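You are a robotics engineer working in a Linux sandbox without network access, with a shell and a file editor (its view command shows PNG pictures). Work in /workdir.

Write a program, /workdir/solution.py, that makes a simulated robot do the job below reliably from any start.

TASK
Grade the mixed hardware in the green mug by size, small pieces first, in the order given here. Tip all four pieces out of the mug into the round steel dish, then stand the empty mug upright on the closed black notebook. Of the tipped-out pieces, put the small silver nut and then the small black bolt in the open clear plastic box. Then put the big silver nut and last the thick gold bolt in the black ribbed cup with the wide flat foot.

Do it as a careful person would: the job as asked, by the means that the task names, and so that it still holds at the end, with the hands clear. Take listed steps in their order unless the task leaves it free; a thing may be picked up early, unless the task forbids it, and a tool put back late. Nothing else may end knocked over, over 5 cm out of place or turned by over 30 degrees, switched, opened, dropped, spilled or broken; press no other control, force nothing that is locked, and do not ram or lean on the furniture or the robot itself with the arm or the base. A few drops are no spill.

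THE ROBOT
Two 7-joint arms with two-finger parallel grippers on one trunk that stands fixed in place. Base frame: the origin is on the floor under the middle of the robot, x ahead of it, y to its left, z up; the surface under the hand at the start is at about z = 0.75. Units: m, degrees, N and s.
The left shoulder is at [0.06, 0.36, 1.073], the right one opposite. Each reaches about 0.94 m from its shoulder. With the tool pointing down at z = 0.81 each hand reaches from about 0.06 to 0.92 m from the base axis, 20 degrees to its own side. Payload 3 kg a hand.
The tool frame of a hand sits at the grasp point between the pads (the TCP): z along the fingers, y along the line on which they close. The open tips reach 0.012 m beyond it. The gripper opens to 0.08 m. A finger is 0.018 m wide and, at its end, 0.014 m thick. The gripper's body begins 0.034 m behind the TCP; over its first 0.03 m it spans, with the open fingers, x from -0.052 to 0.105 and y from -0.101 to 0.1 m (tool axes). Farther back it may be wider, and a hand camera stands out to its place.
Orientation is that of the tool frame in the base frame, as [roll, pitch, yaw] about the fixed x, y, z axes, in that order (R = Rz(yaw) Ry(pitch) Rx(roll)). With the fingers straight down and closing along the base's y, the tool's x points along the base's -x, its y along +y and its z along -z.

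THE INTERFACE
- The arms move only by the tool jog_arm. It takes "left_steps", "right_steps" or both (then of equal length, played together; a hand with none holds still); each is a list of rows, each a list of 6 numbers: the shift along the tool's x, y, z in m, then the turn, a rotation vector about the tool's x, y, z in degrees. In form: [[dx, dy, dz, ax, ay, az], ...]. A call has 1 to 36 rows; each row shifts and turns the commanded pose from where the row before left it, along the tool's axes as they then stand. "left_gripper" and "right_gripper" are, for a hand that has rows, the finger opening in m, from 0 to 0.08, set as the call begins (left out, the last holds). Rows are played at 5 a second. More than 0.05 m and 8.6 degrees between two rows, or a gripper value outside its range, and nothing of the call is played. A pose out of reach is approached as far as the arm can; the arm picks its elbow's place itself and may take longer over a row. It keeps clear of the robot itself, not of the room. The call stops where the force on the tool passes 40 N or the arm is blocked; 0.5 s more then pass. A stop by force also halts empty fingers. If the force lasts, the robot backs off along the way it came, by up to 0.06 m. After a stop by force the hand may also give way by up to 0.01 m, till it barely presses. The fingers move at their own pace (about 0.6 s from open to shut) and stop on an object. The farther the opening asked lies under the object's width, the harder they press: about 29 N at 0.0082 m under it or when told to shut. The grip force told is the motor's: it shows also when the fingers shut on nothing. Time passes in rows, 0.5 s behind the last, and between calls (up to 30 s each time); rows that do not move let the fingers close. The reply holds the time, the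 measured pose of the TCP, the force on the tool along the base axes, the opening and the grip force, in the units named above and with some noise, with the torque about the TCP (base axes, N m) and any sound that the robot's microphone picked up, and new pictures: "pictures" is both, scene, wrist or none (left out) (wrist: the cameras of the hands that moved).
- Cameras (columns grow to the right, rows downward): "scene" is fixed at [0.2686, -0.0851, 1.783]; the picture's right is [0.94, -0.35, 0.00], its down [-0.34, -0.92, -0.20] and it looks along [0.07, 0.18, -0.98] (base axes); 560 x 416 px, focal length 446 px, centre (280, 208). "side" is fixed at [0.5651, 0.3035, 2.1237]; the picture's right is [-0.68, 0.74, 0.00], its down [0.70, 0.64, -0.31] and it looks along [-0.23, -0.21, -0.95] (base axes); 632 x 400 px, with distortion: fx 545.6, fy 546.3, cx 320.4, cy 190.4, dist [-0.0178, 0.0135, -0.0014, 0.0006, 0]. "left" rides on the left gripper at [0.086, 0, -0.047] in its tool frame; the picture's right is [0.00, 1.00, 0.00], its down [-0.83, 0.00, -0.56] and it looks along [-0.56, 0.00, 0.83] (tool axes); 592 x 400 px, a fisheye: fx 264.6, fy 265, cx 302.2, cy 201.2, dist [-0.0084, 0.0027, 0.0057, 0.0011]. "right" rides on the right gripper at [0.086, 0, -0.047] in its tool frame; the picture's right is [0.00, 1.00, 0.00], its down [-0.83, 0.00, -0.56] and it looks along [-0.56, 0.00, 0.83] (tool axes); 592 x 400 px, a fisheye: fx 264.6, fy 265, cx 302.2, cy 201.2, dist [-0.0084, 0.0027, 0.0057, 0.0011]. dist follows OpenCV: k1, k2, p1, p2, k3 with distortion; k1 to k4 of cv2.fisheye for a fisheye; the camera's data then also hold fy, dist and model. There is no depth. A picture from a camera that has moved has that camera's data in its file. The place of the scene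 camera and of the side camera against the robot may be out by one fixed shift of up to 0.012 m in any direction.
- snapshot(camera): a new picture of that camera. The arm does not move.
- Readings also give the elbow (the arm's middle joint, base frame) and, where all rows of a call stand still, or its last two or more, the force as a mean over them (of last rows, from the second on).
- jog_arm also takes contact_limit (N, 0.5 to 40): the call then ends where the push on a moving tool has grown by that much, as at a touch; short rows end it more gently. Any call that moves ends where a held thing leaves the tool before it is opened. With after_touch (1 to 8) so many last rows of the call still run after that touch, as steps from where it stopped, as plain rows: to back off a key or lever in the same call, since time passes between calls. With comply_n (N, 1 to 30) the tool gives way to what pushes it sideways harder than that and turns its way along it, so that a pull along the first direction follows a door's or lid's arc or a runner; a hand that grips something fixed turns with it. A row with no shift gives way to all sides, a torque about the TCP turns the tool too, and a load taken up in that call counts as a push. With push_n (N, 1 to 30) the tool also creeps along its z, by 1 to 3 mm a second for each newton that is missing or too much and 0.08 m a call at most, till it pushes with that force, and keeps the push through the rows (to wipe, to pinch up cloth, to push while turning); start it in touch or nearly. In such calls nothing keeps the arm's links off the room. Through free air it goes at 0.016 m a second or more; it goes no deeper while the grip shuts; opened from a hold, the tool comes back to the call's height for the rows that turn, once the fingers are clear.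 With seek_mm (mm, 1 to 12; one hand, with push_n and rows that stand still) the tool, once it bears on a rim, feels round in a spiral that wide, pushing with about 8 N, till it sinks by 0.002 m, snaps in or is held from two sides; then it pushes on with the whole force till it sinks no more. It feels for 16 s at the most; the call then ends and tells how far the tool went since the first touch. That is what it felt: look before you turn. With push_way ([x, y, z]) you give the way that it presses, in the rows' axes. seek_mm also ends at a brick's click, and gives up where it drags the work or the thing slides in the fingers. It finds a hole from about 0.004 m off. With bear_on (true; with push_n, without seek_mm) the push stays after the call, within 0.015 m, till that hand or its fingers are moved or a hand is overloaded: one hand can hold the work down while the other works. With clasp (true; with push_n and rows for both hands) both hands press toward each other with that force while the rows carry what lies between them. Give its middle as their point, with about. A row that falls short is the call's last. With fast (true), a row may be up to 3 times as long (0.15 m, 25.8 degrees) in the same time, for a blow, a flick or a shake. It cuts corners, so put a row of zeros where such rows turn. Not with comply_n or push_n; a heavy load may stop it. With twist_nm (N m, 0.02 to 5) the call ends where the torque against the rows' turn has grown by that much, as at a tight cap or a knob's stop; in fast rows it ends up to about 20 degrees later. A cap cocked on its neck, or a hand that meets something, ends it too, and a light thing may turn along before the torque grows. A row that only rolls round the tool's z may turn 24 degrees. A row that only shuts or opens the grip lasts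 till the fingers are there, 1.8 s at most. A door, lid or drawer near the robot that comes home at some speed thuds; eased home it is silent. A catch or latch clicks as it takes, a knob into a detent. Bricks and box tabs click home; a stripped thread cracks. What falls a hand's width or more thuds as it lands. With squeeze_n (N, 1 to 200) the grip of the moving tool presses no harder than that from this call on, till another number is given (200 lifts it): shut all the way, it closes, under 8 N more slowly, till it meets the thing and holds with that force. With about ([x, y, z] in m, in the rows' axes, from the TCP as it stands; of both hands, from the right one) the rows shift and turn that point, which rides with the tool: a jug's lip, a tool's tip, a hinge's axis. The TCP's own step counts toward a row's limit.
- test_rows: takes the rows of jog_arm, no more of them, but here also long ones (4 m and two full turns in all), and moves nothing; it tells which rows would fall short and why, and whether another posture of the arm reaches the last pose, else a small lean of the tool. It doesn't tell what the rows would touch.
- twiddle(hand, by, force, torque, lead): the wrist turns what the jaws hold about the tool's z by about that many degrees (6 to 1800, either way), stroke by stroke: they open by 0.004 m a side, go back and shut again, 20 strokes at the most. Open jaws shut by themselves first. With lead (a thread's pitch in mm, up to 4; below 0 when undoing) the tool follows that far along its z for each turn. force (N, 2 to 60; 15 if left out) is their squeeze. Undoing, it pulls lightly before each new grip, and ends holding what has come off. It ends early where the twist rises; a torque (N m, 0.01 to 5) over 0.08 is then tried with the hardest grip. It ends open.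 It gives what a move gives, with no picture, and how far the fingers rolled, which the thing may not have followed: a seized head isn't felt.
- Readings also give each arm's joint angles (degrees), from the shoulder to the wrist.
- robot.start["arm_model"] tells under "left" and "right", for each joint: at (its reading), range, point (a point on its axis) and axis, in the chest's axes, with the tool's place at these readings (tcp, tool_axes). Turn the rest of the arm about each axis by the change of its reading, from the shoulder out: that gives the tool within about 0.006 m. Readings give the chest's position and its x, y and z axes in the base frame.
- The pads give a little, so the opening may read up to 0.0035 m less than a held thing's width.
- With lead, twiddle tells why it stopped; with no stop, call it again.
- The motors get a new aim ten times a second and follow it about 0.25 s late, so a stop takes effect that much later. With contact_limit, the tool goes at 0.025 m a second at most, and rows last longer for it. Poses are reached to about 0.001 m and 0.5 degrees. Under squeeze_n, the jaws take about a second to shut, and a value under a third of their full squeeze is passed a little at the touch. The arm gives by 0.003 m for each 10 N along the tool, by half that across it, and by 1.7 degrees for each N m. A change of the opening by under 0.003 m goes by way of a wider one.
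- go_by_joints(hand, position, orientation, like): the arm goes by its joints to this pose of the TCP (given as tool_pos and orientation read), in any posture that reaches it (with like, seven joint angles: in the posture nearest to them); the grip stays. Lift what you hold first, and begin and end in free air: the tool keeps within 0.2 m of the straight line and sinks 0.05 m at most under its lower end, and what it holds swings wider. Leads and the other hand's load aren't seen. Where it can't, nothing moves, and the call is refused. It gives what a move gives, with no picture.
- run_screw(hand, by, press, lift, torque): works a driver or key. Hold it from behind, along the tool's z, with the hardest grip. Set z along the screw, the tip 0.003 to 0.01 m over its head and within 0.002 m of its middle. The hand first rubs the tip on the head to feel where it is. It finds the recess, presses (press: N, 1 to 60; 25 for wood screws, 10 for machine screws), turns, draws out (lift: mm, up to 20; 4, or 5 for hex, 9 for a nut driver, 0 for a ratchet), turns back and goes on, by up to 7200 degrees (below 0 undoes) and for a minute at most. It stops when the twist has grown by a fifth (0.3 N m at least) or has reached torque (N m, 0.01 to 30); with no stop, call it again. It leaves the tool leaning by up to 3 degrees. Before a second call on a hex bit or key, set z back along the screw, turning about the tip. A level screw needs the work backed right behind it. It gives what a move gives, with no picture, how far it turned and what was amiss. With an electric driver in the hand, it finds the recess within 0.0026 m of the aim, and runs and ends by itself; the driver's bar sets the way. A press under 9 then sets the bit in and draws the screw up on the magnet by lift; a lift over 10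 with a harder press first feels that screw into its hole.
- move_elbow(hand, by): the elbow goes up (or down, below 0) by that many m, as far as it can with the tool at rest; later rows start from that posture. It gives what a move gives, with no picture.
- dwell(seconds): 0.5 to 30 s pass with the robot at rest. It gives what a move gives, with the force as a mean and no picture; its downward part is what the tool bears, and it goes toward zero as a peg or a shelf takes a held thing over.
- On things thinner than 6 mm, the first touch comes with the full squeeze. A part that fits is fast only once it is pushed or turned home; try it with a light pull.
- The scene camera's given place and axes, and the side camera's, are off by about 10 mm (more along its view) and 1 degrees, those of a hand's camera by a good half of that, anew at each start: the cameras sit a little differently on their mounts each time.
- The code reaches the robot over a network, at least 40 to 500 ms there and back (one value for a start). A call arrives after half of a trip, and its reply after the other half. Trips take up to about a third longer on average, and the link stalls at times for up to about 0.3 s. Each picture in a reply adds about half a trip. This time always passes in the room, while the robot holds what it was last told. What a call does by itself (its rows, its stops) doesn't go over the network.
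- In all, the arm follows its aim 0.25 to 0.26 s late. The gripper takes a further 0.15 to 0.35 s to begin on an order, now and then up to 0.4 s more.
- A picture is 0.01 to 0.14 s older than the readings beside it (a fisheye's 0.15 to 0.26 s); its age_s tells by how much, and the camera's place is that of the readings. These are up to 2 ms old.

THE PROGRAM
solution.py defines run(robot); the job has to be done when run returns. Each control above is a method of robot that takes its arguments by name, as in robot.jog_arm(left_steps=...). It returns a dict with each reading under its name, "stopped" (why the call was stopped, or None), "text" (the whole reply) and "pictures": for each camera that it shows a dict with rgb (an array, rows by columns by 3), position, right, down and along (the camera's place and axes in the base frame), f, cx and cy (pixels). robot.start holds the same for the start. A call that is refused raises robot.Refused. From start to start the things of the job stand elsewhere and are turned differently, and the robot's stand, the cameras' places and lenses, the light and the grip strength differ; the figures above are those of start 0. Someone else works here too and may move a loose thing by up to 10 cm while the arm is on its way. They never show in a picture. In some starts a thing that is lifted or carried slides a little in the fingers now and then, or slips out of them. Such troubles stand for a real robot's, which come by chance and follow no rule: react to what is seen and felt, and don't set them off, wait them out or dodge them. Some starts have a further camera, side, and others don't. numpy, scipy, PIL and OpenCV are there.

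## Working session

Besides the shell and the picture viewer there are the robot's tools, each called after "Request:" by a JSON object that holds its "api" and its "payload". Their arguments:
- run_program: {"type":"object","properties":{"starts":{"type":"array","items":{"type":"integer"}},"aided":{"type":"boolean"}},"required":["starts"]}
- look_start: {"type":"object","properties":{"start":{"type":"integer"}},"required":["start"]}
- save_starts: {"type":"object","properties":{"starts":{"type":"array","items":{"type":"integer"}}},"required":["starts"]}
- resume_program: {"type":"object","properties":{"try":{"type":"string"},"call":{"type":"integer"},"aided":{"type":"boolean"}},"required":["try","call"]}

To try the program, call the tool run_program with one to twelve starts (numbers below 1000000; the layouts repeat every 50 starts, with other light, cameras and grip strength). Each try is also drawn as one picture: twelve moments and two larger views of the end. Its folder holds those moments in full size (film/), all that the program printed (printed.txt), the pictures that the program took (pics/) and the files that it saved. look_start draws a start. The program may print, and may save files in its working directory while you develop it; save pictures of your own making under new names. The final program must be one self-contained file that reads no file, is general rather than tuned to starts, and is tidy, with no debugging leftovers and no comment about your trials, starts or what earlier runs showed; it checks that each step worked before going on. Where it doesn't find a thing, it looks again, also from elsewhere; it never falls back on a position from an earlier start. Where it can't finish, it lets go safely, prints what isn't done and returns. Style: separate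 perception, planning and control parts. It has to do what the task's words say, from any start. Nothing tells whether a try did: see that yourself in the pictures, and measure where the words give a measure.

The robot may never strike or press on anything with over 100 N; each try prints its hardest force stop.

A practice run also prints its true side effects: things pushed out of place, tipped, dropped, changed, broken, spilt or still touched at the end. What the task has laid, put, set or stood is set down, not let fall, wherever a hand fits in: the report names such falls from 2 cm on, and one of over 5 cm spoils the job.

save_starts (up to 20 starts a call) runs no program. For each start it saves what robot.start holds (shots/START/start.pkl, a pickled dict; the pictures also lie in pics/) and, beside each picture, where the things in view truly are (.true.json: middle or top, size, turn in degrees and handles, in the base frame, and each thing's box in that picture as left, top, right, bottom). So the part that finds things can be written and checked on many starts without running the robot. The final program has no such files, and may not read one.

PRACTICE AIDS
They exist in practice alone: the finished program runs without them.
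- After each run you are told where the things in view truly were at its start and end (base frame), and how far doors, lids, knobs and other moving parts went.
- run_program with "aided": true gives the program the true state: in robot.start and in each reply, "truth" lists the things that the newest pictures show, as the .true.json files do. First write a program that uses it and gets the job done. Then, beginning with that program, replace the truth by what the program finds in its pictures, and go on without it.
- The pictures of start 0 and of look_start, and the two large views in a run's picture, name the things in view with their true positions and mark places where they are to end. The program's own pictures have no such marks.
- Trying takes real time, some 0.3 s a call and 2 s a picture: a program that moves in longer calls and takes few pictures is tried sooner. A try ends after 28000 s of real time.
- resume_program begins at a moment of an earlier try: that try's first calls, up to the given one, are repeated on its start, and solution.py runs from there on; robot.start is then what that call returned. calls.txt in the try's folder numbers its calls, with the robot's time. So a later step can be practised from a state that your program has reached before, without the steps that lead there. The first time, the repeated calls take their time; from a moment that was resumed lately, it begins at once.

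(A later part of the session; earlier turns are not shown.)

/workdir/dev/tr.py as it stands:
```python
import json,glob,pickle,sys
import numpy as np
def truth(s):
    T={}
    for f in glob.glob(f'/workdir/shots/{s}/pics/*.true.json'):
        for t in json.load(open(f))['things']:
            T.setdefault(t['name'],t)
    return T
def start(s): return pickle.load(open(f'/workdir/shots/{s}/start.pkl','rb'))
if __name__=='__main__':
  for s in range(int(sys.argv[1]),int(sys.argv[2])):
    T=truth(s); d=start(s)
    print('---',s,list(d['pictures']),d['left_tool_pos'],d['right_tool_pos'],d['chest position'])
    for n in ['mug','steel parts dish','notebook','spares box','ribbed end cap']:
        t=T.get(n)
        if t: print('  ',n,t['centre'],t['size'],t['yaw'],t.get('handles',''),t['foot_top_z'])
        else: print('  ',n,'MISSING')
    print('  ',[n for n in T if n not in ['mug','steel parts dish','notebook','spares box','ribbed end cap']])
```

View /tmp/a.png

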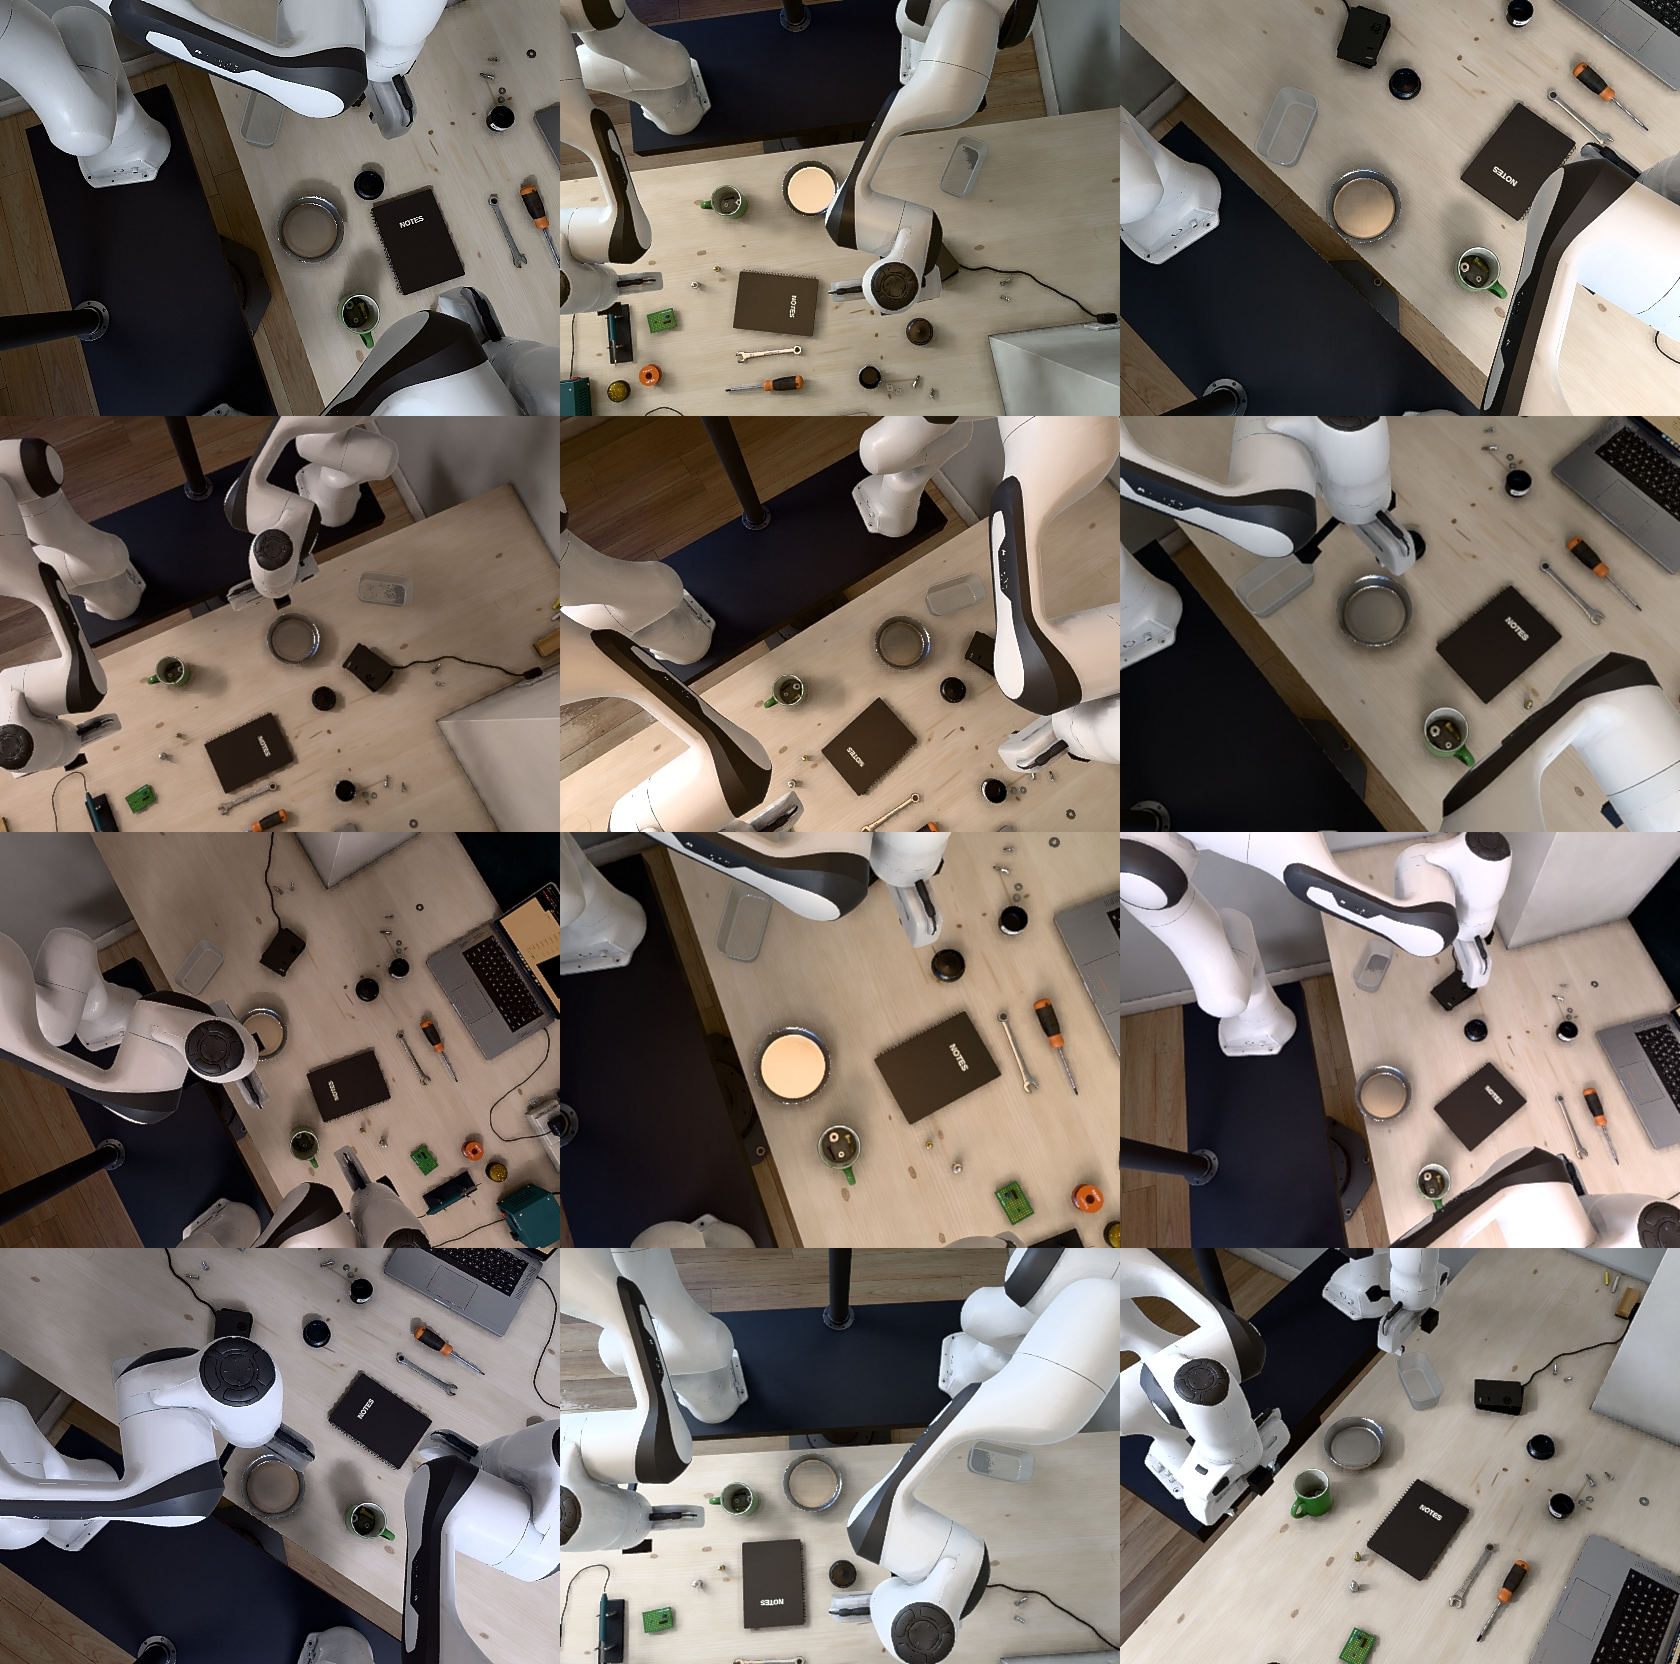

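```bash
cd /workdir/dev; python3 - <<'E'
import cv2,numpy as np
from tr import *
ims=[]
for s in range(6):
    ims.append(start(s)['pictures']['right']['rgb'][:,:,::-1])
    ims.append(start(s)['pictures']['left']['rgb'][:,:,::-1])
print([i.shape for i in ims])
cv2.imwrite('/tmp/a.png',np.vstack([np.hstack(ims[i:i+3]) for i in range(0,12,3)]))
for s in range(40):
    p=start(s)['pictures']
    print(s,[(c,p[c]['rgb'].shape[:2],p[c]['f'],p[c]['cx'],p[c]['cy'],p[c].get('model')) for c in ('left','right')])
names={}
for s in range(40):
    for n,t in truth(s).items(): names.setdefault(n,[]).append(t)
for n,l in names.items():
    c=np.array([t['centre'] for t in l if 'centre' in t]); print(n,len(l),c.min(0) if len(c) else '',c.max(0) if len(c) else '',l[0].get('size'))
E
```

```text
[(400, 592, 3), (400, 592, 3), (400, 592, 3), (400, 592, 3), (400, 592, 3), (400, 592, 3), (400, 592, 3), (400, 592, 3), (400, 592, 3), (400, 592, 3), (400, 592, 3), (400, 592, 3)]
0 [('left', (400, 592), 264.6, 302.2, 201.2, 'fisheye'), ('right', (400, 592), 264.6, 302.2, 201.2, 'fisheye')]
1 [('left', (400, 592), 264.6, 302.2, 201.2, 'fisheye'), ('right', (400, 592), 264.6, 302.2, 201.2, 'fisheye')]
2 [('left', (400, 592), 264.6, 302.2, 201.2, 'fisheye'), ('right', (400, 592), 264.6, 302.2, 201.2, 'fisheye')]
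3 [('left', (400, 592), 264.6, 302.2, 201.2, 'fisheye'), ('right', (400, 592), 264.6, 302.2, 201.2, 'fisheye')]
4 [('left', (400, 592), 264.6, 302.2, 201.2, 'fisheye'), ('right', (400, 592), 264.6, 302.2, 201.2, 'fisheye')]
5 [('left', (400, 592), 264.6, 302.2, 201.2, 'fisheye'), ('right', (400, 592), 264.6, 302.2, 201.2, 'fisheye')]
6 [('left', (400, 592), 264.6, 302.2, 201.2, 'fisheye'), ('right', (400, 592), 264.6, 302.2, 201.2, 'fisheye')]
7 [('left', (400, 592), 264.6, 302.2, 201.2, 'fisheye'), ('right', (400, 592), 264.6, 302.2, 201.2, 'fisheye')]
8 [('left', (400, 592), 264.6, 302.2, 201.2, 'fisheye'), ('right', (400, 592), 264.6, 302.2, 201.2, 'fisheye')]
9 [('left', (400, 592), 264.6, 302.2, 201.2, 'fisheye'), ('right', (400, 592), 264.6, 302.2, 201.2, 'fisheye')]
10 [('left', (400, 592), 264.6, 302.2, 201.2, 'fisheye'), ('right', (400, 592), 264.6, 302.2, 201.2, 'fisheye')]
11 [('left', (400, 592), 264.6, 302.2, 201.2, 'fisheye'), ('right', (400, 592), 264.6, 302.2, 201.2, 'fisheye')]
12 [('left', (400, 592), 264.6, 302.2, 201.2, 'fisheye'), ('right', (400, 592), 264.6, 302.2, 201.2, 'fisheye')]
13 [('left', (400, 592), 264.6, 302.2, 201.2, 'fisheye'), ('right', (400, 592), 264.6, 302.2, 201.2, 'fisheye')]
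14 [('left', (400, 592), 264.6, 302.2, 201.2, 'fisheye'), ('right', (400, 592), 264.6, 302.2, 201.2, 'fisheye')]
15 [('left', (400, 592), 264.6, 302.2, 201.2, 'fisheye'), ('right', (400, 592), 264.6, 302.2, 201.2, 'fisheye')]
16 [('left', (400, 592), 264.6, 302.2, 201.2, 'fisheye'), ('right', (400, 592), 264.6, 302.2, 201.2, 'fisheye')]
17 [('left', (400, 592), 264.6, 302.2, 201.2, 'fisheye'), ('right', (400, 592), 264.6, 302.2, 201.2, 'fisheye')]
18 [('left', (400, 592), 264.6, 302.2, 201.2, 'fisheye'), ('right', (400, 592), 264.6, 302.2, 201.2, 'fisheye')]
19 [('left', (400, 592), 264.6, 302.2, 201.2, 'fisheye'), ('right', (400, 592), 264.6, 302.2, 201.2, 'fisheye')]
20 [('left', (400, 592), 264.6, 302.2, 201.2, 'fisheye'), ('right', (400, 592), 264.6, 302.2, 201.2, 'fisheye')]
21 [('left', (400, 592), 264.6, 302.2, 201.2, 'fisheye'), ('right', (400, 592), 264.6, 302.2, 201.2, 'fisheye')]
22 [('left', (400, 592), 264.6, 302.2, 201.2, 'fisheye'), ('right', (400, 592), 264.6, 302.2, 201.2, 'fisheye')]
23 [('left', (400, 592), 264.6, 302.2, 201.2, 'fisheye'), ('right', (400, 592), 264.6, 302.2, 201.2, 'fisheye')]
24 [('left', (400, 592), 264.6, 302.2, 201.2, 'fisheye'), ('right', (400, 592), 264.6, 302.2, 201.2, 'fisheye')]
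25 [('left', (400, 592), 264.6, 302.2, 201.2, 'fisheye'), ('right', (400, 592), 264.6, 302.2, 201.2, 'fisheye')]
26 [('left', (400, 592), 264.6, 302.2, 201.2, 'fisheye'), ('right', (400, 592), 264.6, 302.2, 201.2, 'fisheye')]
27 [('left', (400, 592), 264.6, 302.2, 201.2, 'fisheye'), ('right', (400, 592), 264.6, 302.2, 201.2, 'fisheye')]
28 [('left', (400, 592), 264.6, 302.2, 201.2, 'fisheye'), ('right', (400, 592), 264.6, 302.2, 201.2, 'fisheye')]
29 [('left', (400, 592), 264.6, 302.2, 201.2, 'fisheye'), ('right', (400, 592), 264.6, 302.2, 201.2, 'fisheye')]
30 [('left', (400, 592), 264.6, 302.2, 201.2, 'fisheye'), ('right', (400, 592), 264.6, 302.2, 201.2, 'fisheye')]
31 [('left', (400, 592), 264.6, 302.2, 201.2, 'fisheye'), ('right', (400, 592), 264.6, 302.2, 201.2, 'fisheye')]
32 [('left', (400, 592), 264.6, 302.2, 201.2, 'fisheye'), ('right', (400, 592), 264.6, 302.2, 201.2, 'fisheye')]
33 [('left', (400, 592), 264.6, 302.2, 201.2, 'fisheye'), ('right', (400, 592), 264.6, 302.2, 201.2, 'fisheye')]
34 [('left', (400, 592), 264.6, 302.2, 201.2, 'fisheye'), ('right', (400, 592), 264.6, 302.2, 201.2, 'fisheye')]
35 [('left', (400, 592), 264.6, 302.2, 201.2, 'fisheye'), ('right', (400, 592), 264.6, 302.2, 201.2, 'fisheye')]
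36 [('left', (400, 592), 264.6, 302.2, 201.2, 'fisheye'), ('right', (400, 592), 264.6, 302.2, 201.2, 'fisheye')]
37 [('left', (400, 592), 264.6, 302.2, 201.2, 'fisheye'), ('right', (400, 592), 264.6, 302.2, 201.2, 'fisheye')]
38 [('left', (400, 592), 264.6, 302.2, 201.2, 'fisheye'), ('right', (400, 592), 264.6, 302.2, 201.2, 'fisheye')]
39 [('left', (400, 592), 264.6, 302.2, 201.2, 'fisheye'), ('right', (400, 592), 264.6, 302.2, 201.2, 'fisheye')]
mug 40 [ 0.35  -0.298  0.797] [ 0.55  -0.198  0.797] [0.116, 0.078, 0.095]
steel parts dish 40 [ 0.284 -0.144  0.771] [0.578 0.142 0.771] [0.15, 0.146, 0.042]
notebook 40 [ 0.542 -0.21   0.756] [ 0.803 -0.017  0.756] [0.155, 0.21, 0.013]
spares box 40 [0.285 0.144 0.78 ] [0.552 0.461 0.78 ] [0.162, 0.09, 0.061]
short five-millimetre bolt 34 [ 0.331 -0.289  0.76 ] [ 0.481 -0.189  0.76 ] [0.028, 0.009, 0.008]
ten-millimetre nut 40 [ 0.346 -0.262  0.761] [ 0.546 -0.162  0.761] [0.02, 0.017, 0.008]
ribbed end cap 40 [ 0.491 -0.035  0.762] [0.83  0.218 0.762] [0.071, 0.071, 0.024]
short eight-millimetre bolt 39 [ 0.371 -0.284  0.762] [ 0.571 -0.184  0.762] [0.035, 0.015, 0.013]
vented controller lid 29 [0.559 0.228 0.784] [0.709 0.328 0.784] [0.084, 0.122, 0.004]
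yellow bolt 40 [ 0.515 -0.34   0.768] [ 0.715 -0.24   0.768] [0.015, 0.013, 0.035]
yellow nut 34 [ 0.515 -0.34   0.764] [ 0.715 -0.24   0.764] [0.015, 0.013, 0.006]
big silver bolt 40 [ 0.55  -0.4    0.771] [ 0.75  -0.3    0.771] [0.02, 0.017, 0.041]
big silver nut 40 [ 0.55  -0.4    0.765] [ 0.75  -0.3    0.765] [0.02, 0.017, 0.008]
black controller box 20 [0.566 0.231 0.766] [0.716 0.331 0.766] [0.08, 0.118, 0.032]
soldering iron 28 [ 0.644 -0.615  0.793] [ 0.794 -0.515  0.793] [0.014, 0.178, 0.014]
green circuit board 32 [ 0.63 -0.5   0.76] [ 0.78 -0.4   0.76] [0.07, 0.05, 0.021]
soldering iron rest 9 [ 0.65  -0.615  0.778] [ 0.7   -0.515  0.778] [0.06, 0.15, 0.056]
solder reel 2 [ 0.765 -0.49   0.762] [ 0.765 -0.49   0.762] [0.052, 0.052, 0.024]
soldering iron cord 3 [ 0.581 -0.651  0.757] [ 0.631 -0.601  0.757] None
six-millimetre nut 10 [ 0.348 -0.298  0.759] [ 0.398 -0.198  0.759] [0.012, 0.01, 0.005]
small black pot 6 [0.839 0.023 0.767] [0.889 0.123 0.767] [0.057, 0.055, 0.035]
long six-millimetre bolt 2 [0.868 0.141 0.754] [0.918 0.19  0.754] [0.034, 0.012, 0.01]
six-millimetre washer 1 [0.927 0.072 0.751] [0.927 0.072 0.751] [0.018, 0.018, 0.002]
medium spanner 1 [ 0.75  -0.18   0.754] [ 0.75  -0.18   0.754] [0.174, 0.03, 0.009]
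```

View /tmp/a.png

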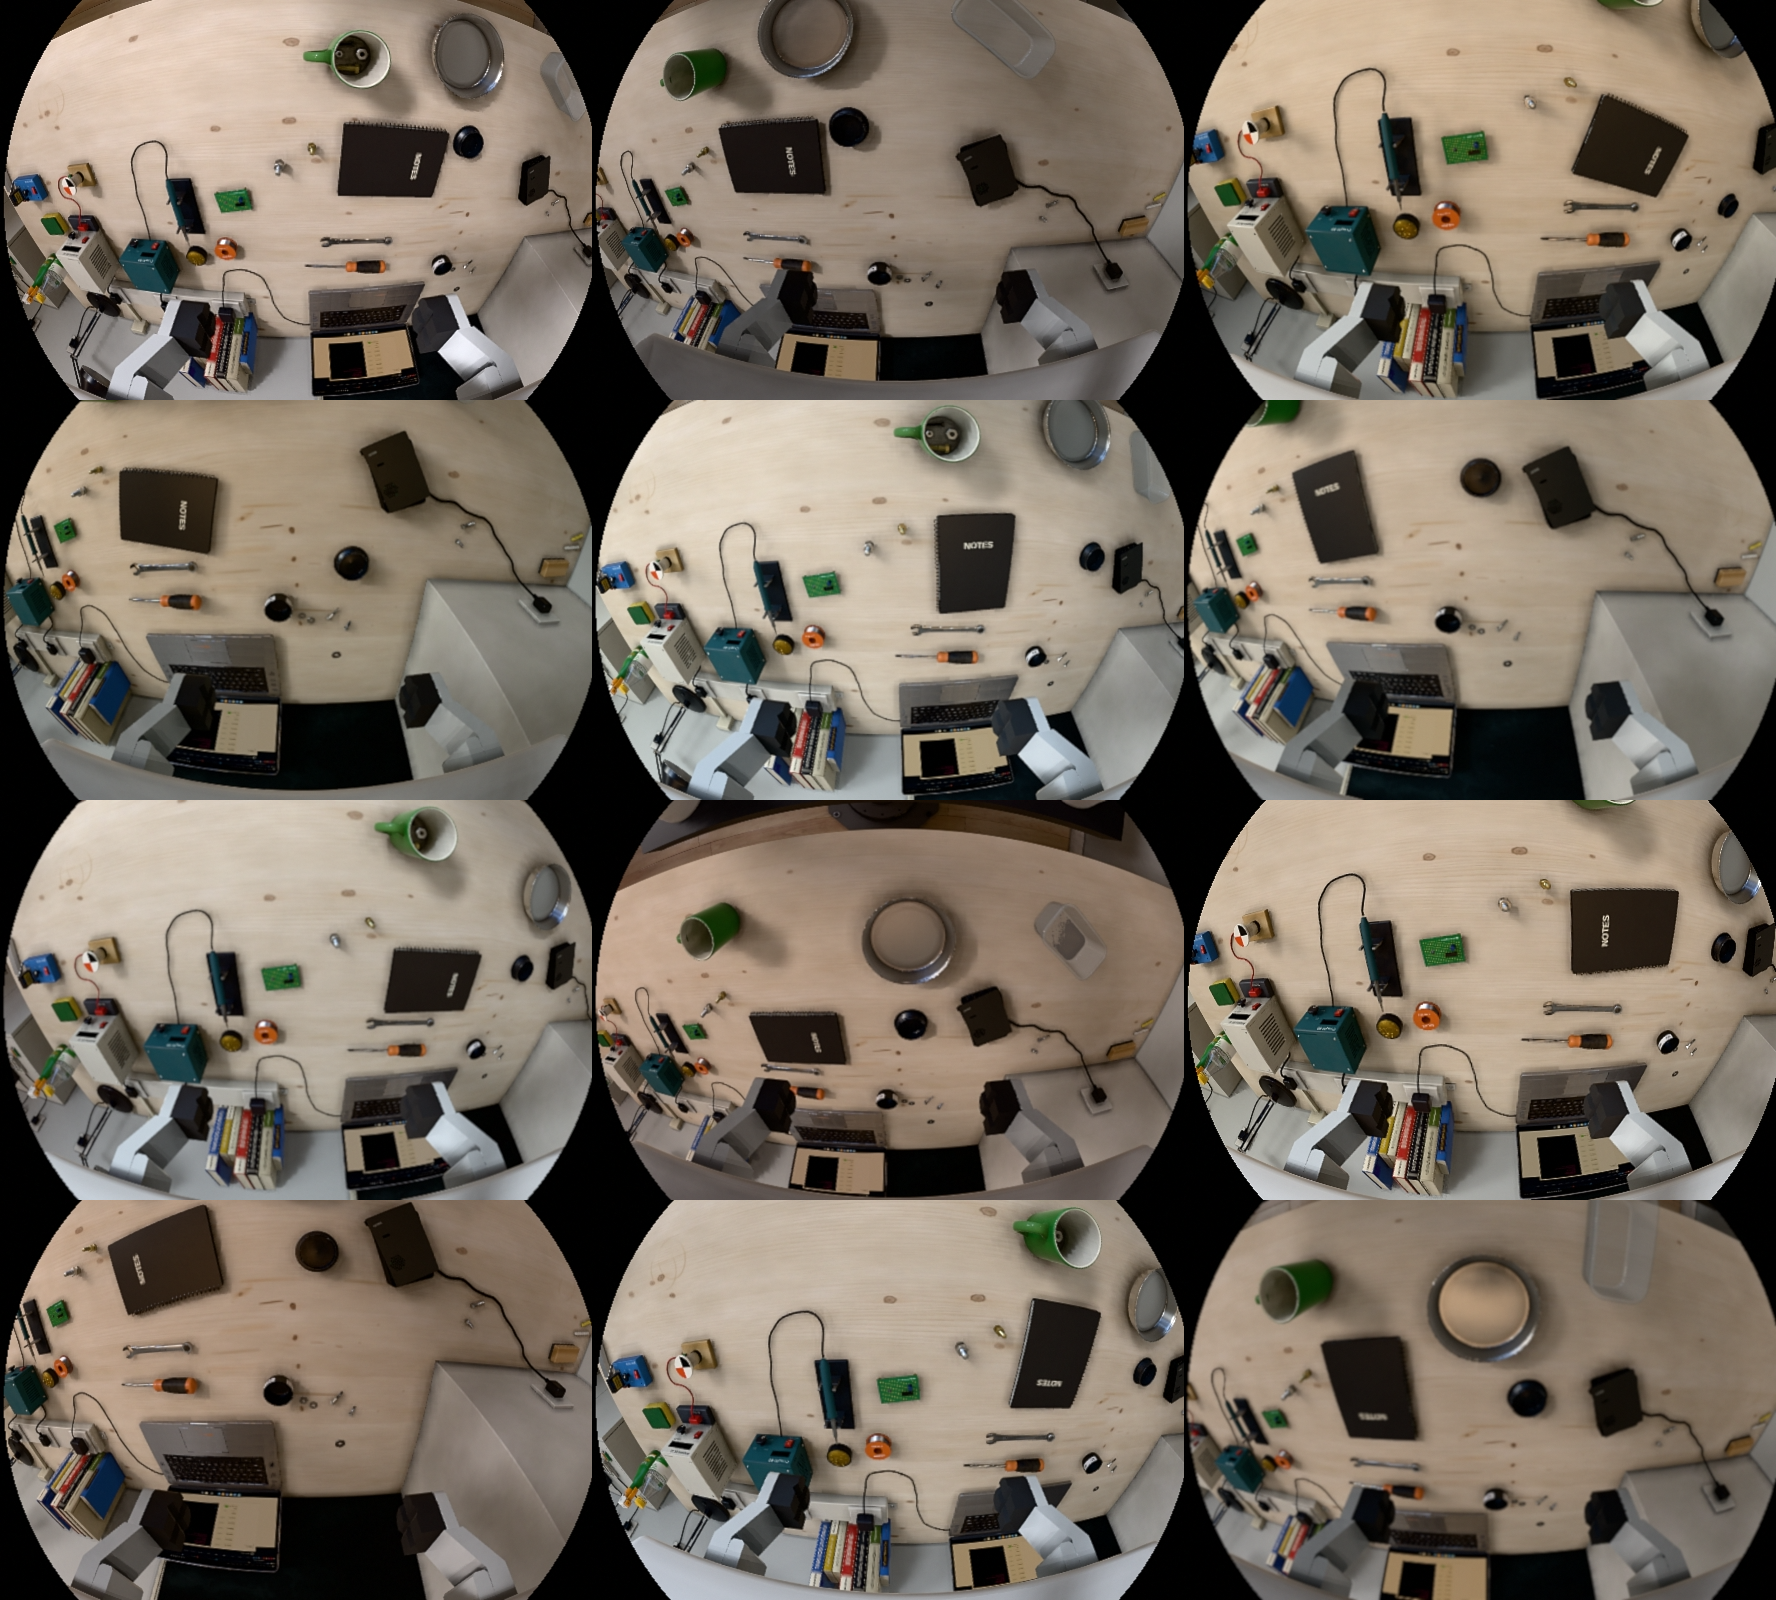

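```bash
cd /workdir; cat > dev/base.py <<'E'
import numpy as np, cv2, pickle, json
from scipy.spatial.transform import Rotation as Rot
np.set_printoptions(precision=4,suppress=True,linewidth=160)
def unit(v): v=np.asarray(v,float); return v/np.linalg.norm(v)
def rotv(axis,deg): return Rot.from_rotvec(unit(axis)*np.radians(deg)).as_matrix()
DOWN=np.diag([-1.,1,-1])
def down(yaw=0,pitch=0): return rotv([0,0,1],yaw)@rotv([0,1,0],pitch)@DOWN
class Arm:
    def __init__(s,robot,side):
        s.robot=robot; s.side=side; s.take(robot.start)
    def take(s,r):
        k=s.side+'_'
        s.last=r
        s.p=np.array(r[k+'tool_pos']); s.R=Rot.from_euler('xyz',r[k+'orientation'],degrees=True).as_matrix()
        s.q=np.array(r[k+'joint angles']); s.w=r[k+'width']; s.f=np.array(r[k+'contact_force']); s.t=np.array(r[k+'ft_torque']); s.ff=r[k+'finger_force']
        return r
    def rows(s,poses,step=0.04,turn=7.):
        p,R=s.p,s.R; out=[]
        for p1,R1 in poses:
            p1=np.asarray(p1,float)
            rv=Rot.from_matrix(R.T@R1).as_rotvec(degrees=True)
            n=max(1,int(np.ceil(max(np.linalg.norm(p1-p)/step,np.linalg.norm(rv)/turn))))
            d=(p1-p)/n; dR=Rot.from_rotvec(rv/n,degrees=True).as_matrix()
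            for i in range(n):
                out.append([float(x) for x in np.r_[R.T@d,rv/n]]); R=R@dR
            p=p1
        return out
    def jog(s,rows,grip=None,**kw):
        for i in range(0,len(rows),36):
            a={s.side+'_steps':rows[i:i+36]}
            if grip is not None: a[s.side+'_gripper']=grip
            r=s.take(s.robot.jog_arm(**a,**kw))
            if r['stopped']: print('STOP',r['stopped']); break
        return r
    def move(s,p,R=None,step=0.04,turn=7.,**kw):
        R=s.R if R is None else R
        r=s.jog(s.rows([(p,R)],step,turn),**kw)
        print(s.side,'t=%.1f'%r['time_s'],'err',(s.p-p)*1000,'%.2f'%np.degrees(Rot.from_matrix(R.T@s.R).magnitude()),'q',s.q,'f',s.f,'w',s.w)
        return r
    def snap(s,name=None):
        r=s.robot.snapshot(camera=s.side)
        pic=r['pictures'][s.side]
        if name: pickle.dump(dict(pic=pic,p=s.p,R=s.R,w=s.w,truth=r.get('truth'),keys=list(r)),open(name+'.pkl','wb'))
        return r
CAM=np.array([0.086,0,-0.047]); ALONG=unit([-0.5628,0,0.8266])
def look_pose(target,dist,R):
    return np.asarray(target)-R@(CAM+ALONG*dist),R
def things(r): return {t['name']:t for t in (r['truth']['things'] if isinstance(r['truth'],dict) else r['truth'])}
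E
cat > dev/e1.py <<'E'
def run(robot):
    print(type(robot.start['truth']), [m for m in dir(robot) if not m.startswith('_')])
    T=things(robot.start)
    L=Arm(robot,'left'); R=Arm(robot,'right')
    c=lambda n: np.array(T[n]['centre'])
    mug=c('mug')+[0,0.019,0]
    r=R.move(*look_pose(mug,0.22,down(0,34))); print(r['text'])
    r=R.snap('mug_top'); print(r['text'])
    R.move(*look_pose(mug,0.22,down(0,0))); R.snap('mug_a')
    R.move(*look_pose(mug,0.25,down(90,0))); R.snap('mug_b')
    R.move(*look_pose(mug,0.25,down(90,-40))); R.snap('mug_c')
    R.move(*look_pose(mug,0.25,down(30,-40))); R.snap('mug_d')
    R.move([0.4,-0.45,1.1],down())
    L.move(*look_pose(c('steel parts dish'),0.2,down(0,34))); L.snap('dish_top')
    L.move(*look_pose(c('steel parts dish'),0.2,down(0,0))); L.snap('dish_a')
    L.move(*look_pose(c('steel parts dish'),0.25,down(-60,-30))); L.snap('dish_b')
    L.move(*look_pose(c('ribbed end cap'),0.17,down(0,34))); L.snap('cap_top')
    L.move(*look_pose(c('ribbed end cap'),0.15,down(0,0))); L.snap('cap_a')
    L.move(*look_pose(c('ribbed end cap'),0.2,down(0,-30))); L.snap('cap_b')
    L.move([0.4,0.3,1.0],down())
    L.move(*look_pose(c('spares box'),0.22,down(0,34))); L.snap('box_top')
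    L.move(*look_pose(c('spares box'),0.22,down(0,0))); L.snap('box_a')
    L.move(L.p,grip=0.02); L.snap('box_b')
E
cat dev/base.py dev/e1.py > solution.py
```

```text
(no output)
```

Request:
{"api": "run_program", "payload": {"starts": [0], "aided": true}}

```text
start 0: the program ran to its end; ended at 39 s after 30 calls; force stops 0; side effects: none; picture: runs/003_start0/film.png
truly, at the start (base frame, m): mug middle [0.4, -0.198, 0.797], turned -90.0 degrees; steel parts dish middle [0.37, 0.024, 0.771], turned 33.0 degrees; notebook middle [0.592, -0.081, 0.756], turned -1.0 degrees; spares box middle [0.363, 0.316, 0.78], turned 57.0 degrees; short five-millimetre bolt middle [0.381, -0.189, 0.76], turned -85.0 degrees; ten-millimetre nut middle [0.396, -0.162, 0.761], turned -90.0 degrees; ribbed end cap middle [0.54, 0.079, 0.762], turned -100.0 degrees; short eight-millimetre bolt middle [0.421, -0.184, 0.762], turned -90.0 degrees; vented controller lid middle [0.609, 0.328, 0.784], turned -61.0 degrees; yellow bolt middle [0.565, -0.24, 0.768], turned -78.0 degrees; yellow nut middle [0.565, -0.24, 0.764], turned -78.0 degrees; big silver bolt middle [0.6, -0.3, 0.771], turned -78.0 degrees; big silver nut middle [0.6, -0.3, 0.765], turned -78.0 degrees; black controller box middle [0.616, 0.331, 0.766], turned -69.0 degrees
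truly, at the end (base frame, m): mug middle [0.4, -0.198, 0.797], turned -90.0 degrees; steel parts dish middle [0.37, 0.024, 0.771], turned 33.0 degrees; notebook middle [0.592, -0.081, 0.756], turned -1.0 degrees; spares box middle [0.363, 0.316, 0.78], turned 57.0 degrees; short five-millimetre bolt middle [0.381, -0.189, 0.76], turned -85.0 degrees; ten-millimetre nut middle [0.396, -0.162, 0.761], turned -90.0 degrees; ribbed end cap middle [0.54, 0.079, 0.762], turned -100.0 degrees; short eight-millimetre bolt middle [0.421, -0.184, 0.762], turned -90.0 degrees; vented controller lid middle [0.609, 0.328, 0.784], turned -61.0 degrees; black controller box middle [0.616, 0.331, 0.766], turned -69.0 degrees; soldering iron middle [0.694, -0.515, 0.793], turned -90.0 degrees; big silver bolt middle [0.6, -0.3, 0.771], turned -78.0 degrees; big silver nut middle [0.6, -0.3, 0.765], turned -78.0 degrees; yellow bolt middle [0.565, -0.24, 0.768], turned -78.0 degrees; yellow nut middle [0.565, -0.24, 0.764], turned -78.0 degrees; soldering iron cord middle [0.631, -0.601, 0.757]
.0]
left_contact_force: [0.0, -0.5, 0.7]
left_ft_torque: [-0.01, -0.03, 0.02]
left_width: 0.0801
left_finger_force: 0.0
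left_joint angles: [14.9, -15.5, 8.7, 126.9, 2.5, 68.4, 22.3]
left_elbow: [0.0538, 0.3497, 1.3997]
right_tool_pos: [0.4451, -0.1784, 0.9292]
right_orientation: [-179.8, -34.3, 180.0]
right_contact_force: [0.0, -0.7, 0.0]
right_ft_torque: [-0.01, -0.01, -0.01]
right_width: 0.0798
right_finger_force: 0.1
right_joint angles: [10.0, 10.2, 10.6, 126.6, 9.9, 76.1, 15.7]
right_elbow: [0.191, -0.3192, 1.3718]
right joints allow a turn about the tool's z of: [100.0, -230.0]
chest position: [-0.0, 0.0001, 1.0731]
chest axes: [[1.0, 0.0, 0.0002], [0.0, 1.0, -0.0001], [-0.0002, 0.0001, 1.0]]
taken
right t=3.7 err [ 0.3153 -0.7    -0.151 ] 0.62 q [ 15.7 -21.1  17.1 163.7  10.7  36.5  23.3] f [ 0.1 -0.1 -0.2] w 0.0798
right t=7.1 err [-1.4     1.0992  0.0512] 0.51 q [ 25.2 -22.1  -4.9 160.6  -3.2  41.5 -67.3] f [ 0.3 -0.3 -0.5] w 0.0798
right t=9.2 err [0.7    1.5223 2.3619] 0.42 q [  46.8  -12.3  -56.2  161.1   47.1   42.6 -138. ] f [0.3 0.  0.9] w 0.0798
right t=11.2 err [ 82.36   -49.1388  -0.7381] 39.40 q [  15.9  -19.1  -15.6  173.8   76.5   32.7 -138.3] f [-0.2  0.6 -1.4] w 0.0798
right t=14.9 err [-1.2  2.9  1.4] 0.17 q [-77.5 -60.8  48.3 145.6  41.   85.8 -52.6] f [-0.4 -0.1  0.2] w 0.0798
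left t=17.2 err [-1.3445 -1.8     0.8573] 0.20 q [ 21.7  21.5  15.8 118.9  15.3  68.5  28.6] f [ 0.2  0.5 -0.1] w 0.0801
left t=19.2 err [2.1594 1.     0.0809] 0.17 q [ 30.8   1.2  18.7 148.8  -0.4  30.1  49.9] f [0.6 0.1 0.8] w 0.0801
left t=23.5 err [-2.1023  1.4456 -0.3103] 0.32 q [  32.7  -11.6   21.   165.5  122.6    8.4 -126.8] f [-0.2  0.  -0.7] w 0.0801
left t=27.1 err [0.5249 0.2    0.757 ] 0.22 q [21.7 43.2  2.8 86.7 11.5 81.6 19.5] f [-0.5 -0.2  0.2] w 0.0801
left t=29.1 err [ 0.7195  0.4    -0.7893] 0.20 q [ 31.9  23.3  -1.6 125.4   1.4  31.4  29.1] f [ 0.  -0.2 -0.1] w 0.0801
left t=31.2 err [ 1.4606  0.4    -0.2876] 0.20 q [ 98.1  28.1 -64.7 148.4 -47.8  -7.8  90.2] f [ 0.3  0.5 -0.8] w 0.0801
left t=33.5 err [-0.6 -0.1  0.8] 0.32 q [ 66.5 -53.2 -56.2 156.9 -45.6  67.7  45.8] f [ 0.2 -0.3 -1. ] w 0.0801
left t=35.1 err [-0.3574  0.4    -1.2426] 0.27 q [ 98.8 -37.6 -92.9 138.9 -28.2  79.4  32.8] f [-0.6 -0.2  0.7] w 0.0801
left t=37.0 err [0.5153 0.3    0.749 ] 0.33 q [ 55.  -57.2 -62.4 173.8 -59.5  60.   49. ] f [-0.4 -0.7 -0.3] w 0.0801
left t=38.8 err [0.3 0.5 0. ] 0.25 q [ 55.2 -57.1 -62.5 173.7 -59.3  60.1  48.8] f [-0.3 -0.5  0.2] w 0.0198
```

```bash
cd /workdir; ls runs/003_start0 runs/003_start0/pics; head -30 runs/003_start0/printed.txt; cat runs/003_start0/calls.txt | head -8; cat > dev/mont.py <<'E'
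import sys,cv2,pickle,numpy as np
def load(f):
    if f.endswith('.pkl'):
        d=pickle.load(open(f,'rb')); return (d['pic'] if 'pic' in d else d)['rgb'][:,:,::-1].copy()
    return cv2.imread(f)
def mont(ims,n=3,out='/tmp/a.png',sc=1):
    ims=[cv2.resize(i,None,fx=sc,fy=sc,interpolation=cv2.INTER_CUBIC if sc>1 else cv2.INTER_AREA) if sc!=1 else i for i in ims]
    ims=[cv2.cvtColor(i,cv2.COLOR_GRAY2BGR) if i.ndim==2 else i for i in ims]
    h=max(i.shape[0] for i in ims); w=max(i.shape[1] for i in ims)
    ims=[cv2.copyMakeBorder(i,0,h-i.shape[0],0,w-i.shape[1],cv2.BORDER_CONSTANT) for i in ims]
    while len(ims)%n: ims.append(np.zeros_like(ims[0]))
    cv2.imwrite(out,np.vstack([np.hstack(ims[i:i+n]) for i in range(0,len(ims),n)]))
if __name__=='__main__':
    mont([load(f) for f in sys.argv[3:]],int(sys.argv[1]),sc=float(sys.argv[2]))
E
cd runs/003_start0; python3 ../../dev/mont.py 3 1 mug_top.pkl mug_b.pkl mug_c.pkl dish_top.pkl dish_a.pkl dish_b.pkl cap_top.pkl cap_a.pkl cap_b.pkl box_top.pkl box_a.pkl box_b.pkl
```

```text
runs/003_start0:
box_a.pkl
box_b.pkl
box_top.pkl
calls.txt
cap_a.pkl
cap_b.pkl
cap_top.pkl
dish_a.pkl
dish_b.pkl
dish_top.pkl
film
film.png
mug_a.pkl
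mug_b.pkl
mug_c.pkl
mug_d.pkl
mug_top.pkl
pics
printed.txt
solution.py

runs/003_start0/pics:
000_left.json
000_left.png
000_right.json
000_right.png
000_scene.json
000_scene.png
000_side.json
000_side.png
002_right.json
002_right.png
004_right.json
004_right.png
007_right.json
007_right.png
009_right.json
009_right.png
011_right.json
011_right.png
015_left.json
015_left.png
017_left.json
017_left.png
020_left.json
020_left.png
022_left.json
022_left.png
025_left.json
025_left.png
027_left.json
027_left.png
031_left.json
031_left.png
033_left.json
033_left.png
035_left.json
035_left.png
<class 'list'> ['Refused', 'start']
right t=1.9 err [ 1.0426  0.6    -0.7426] 0.36 q [ 10.   10.2  10.6 126.6   9.9  76.1  15.7] f [ 0.  -0.7  0. ] w 0.0798
time_s: 1.9
left_tool_pos: [0.4894, 0.1659, 1.128]
left_orientation: [-180.0, 0.0, 180.0]
left_contact_force: [0.0, -0.5, 0.7]
left_ft_torque: [-0.01, -0.03, 0.02]
left_width: 0.0801
left_finger_force: 0.0
left_joint angles: [14.9, -15.5, 8.7, 126.9, 2.5, 68.4, 22.3]
left_elbow: [0.0538, 0.3497, 1.3997]
right_tool_pos: [0.4451, -0.1784, 0.9292]
right_orientation: [-179.8, -34.3, 180.0]
right_contact_force: [0.0, -0.7, 0.0]
right_ft_torque: [-0.01, -0.01, -0.01]
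right_width: 0.0798
right_finger_force: 0.1
right_joint angles: [10.0, 10.2, 10.6, 126.6, 9.9, 76.1, 15.7]
right_elbow: [0.191, -0.3192, 1.3718]
right joints allow a turn about the tool's z of: [100.0, -230.0]
chest position: [-0.0, 0.0001, 1.0731]
chest axes: [[1.0, 0.0, 0.0002], [0.0, 1.0, -0.0001], [-0.0002, 0.0001, 1.0]]
taken
right t=3.7 err [ 0.3153 -0.7    -0.151 ] 0.62 q [ 15.7 -21.1  17.1 163.7  10.7  36.5  23.3] f [ 0.1 -0.1 -0.2] w 0.0798
right t=7.1 err [-1.4     1.0992  0.0512] 0.51 q [ 25.2 -22.1  -4.9 160.6  -3.2  41.5 -67.3] f [ 0.3 -0.3 -0.5] w 0.0798
right t=9.2 err [0.7    1.5223 2.3619] 0.42 q [  46.8  -12.3  -56.2  161.1   47.1   42.6 -138. ] f [0.3 0.  0.9] w 0.0798
right t=11.2 err [ 82.36   -49.1388  -0.7381] 39.40 q [  15.9  -19.1  -15.6  173.8   76.5   32.7 -138.3] f [-0.2  0.6 -1.4] w 0.0798
right t=14.9 err [-1.2  2.9  1.4] 0.17 q [-77.5 -60.8  48.3 145.6  41.   85.8 -52.6] f [-0.4 -0.1  0.2] w 0.0798
left t=17.2 err [-1.3445 -1.8     0.8573] 0.20 q [ 21.7  21.5  15.8 118.9  15.3  68.5  28.6] f [ 0.2  0.5 -0.1] w 0.0801
left t=19.2 err [2.1594 1.     0.0809] 0.17 q [ 30.8   1.2  18.7 148.8  -0.4  30.1  49.9] f [0.6 0.1 0.8] w 0.0801
1 1.9 s jog_arm
2 2.0 s snapshot
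3 3.7 s jog_arm
4 3.8 s snapshot
5 7.1 s jog_arm
6 7.2 s snapshot
7 9.2 s jog_arm
8 9.3 s snapshot
```

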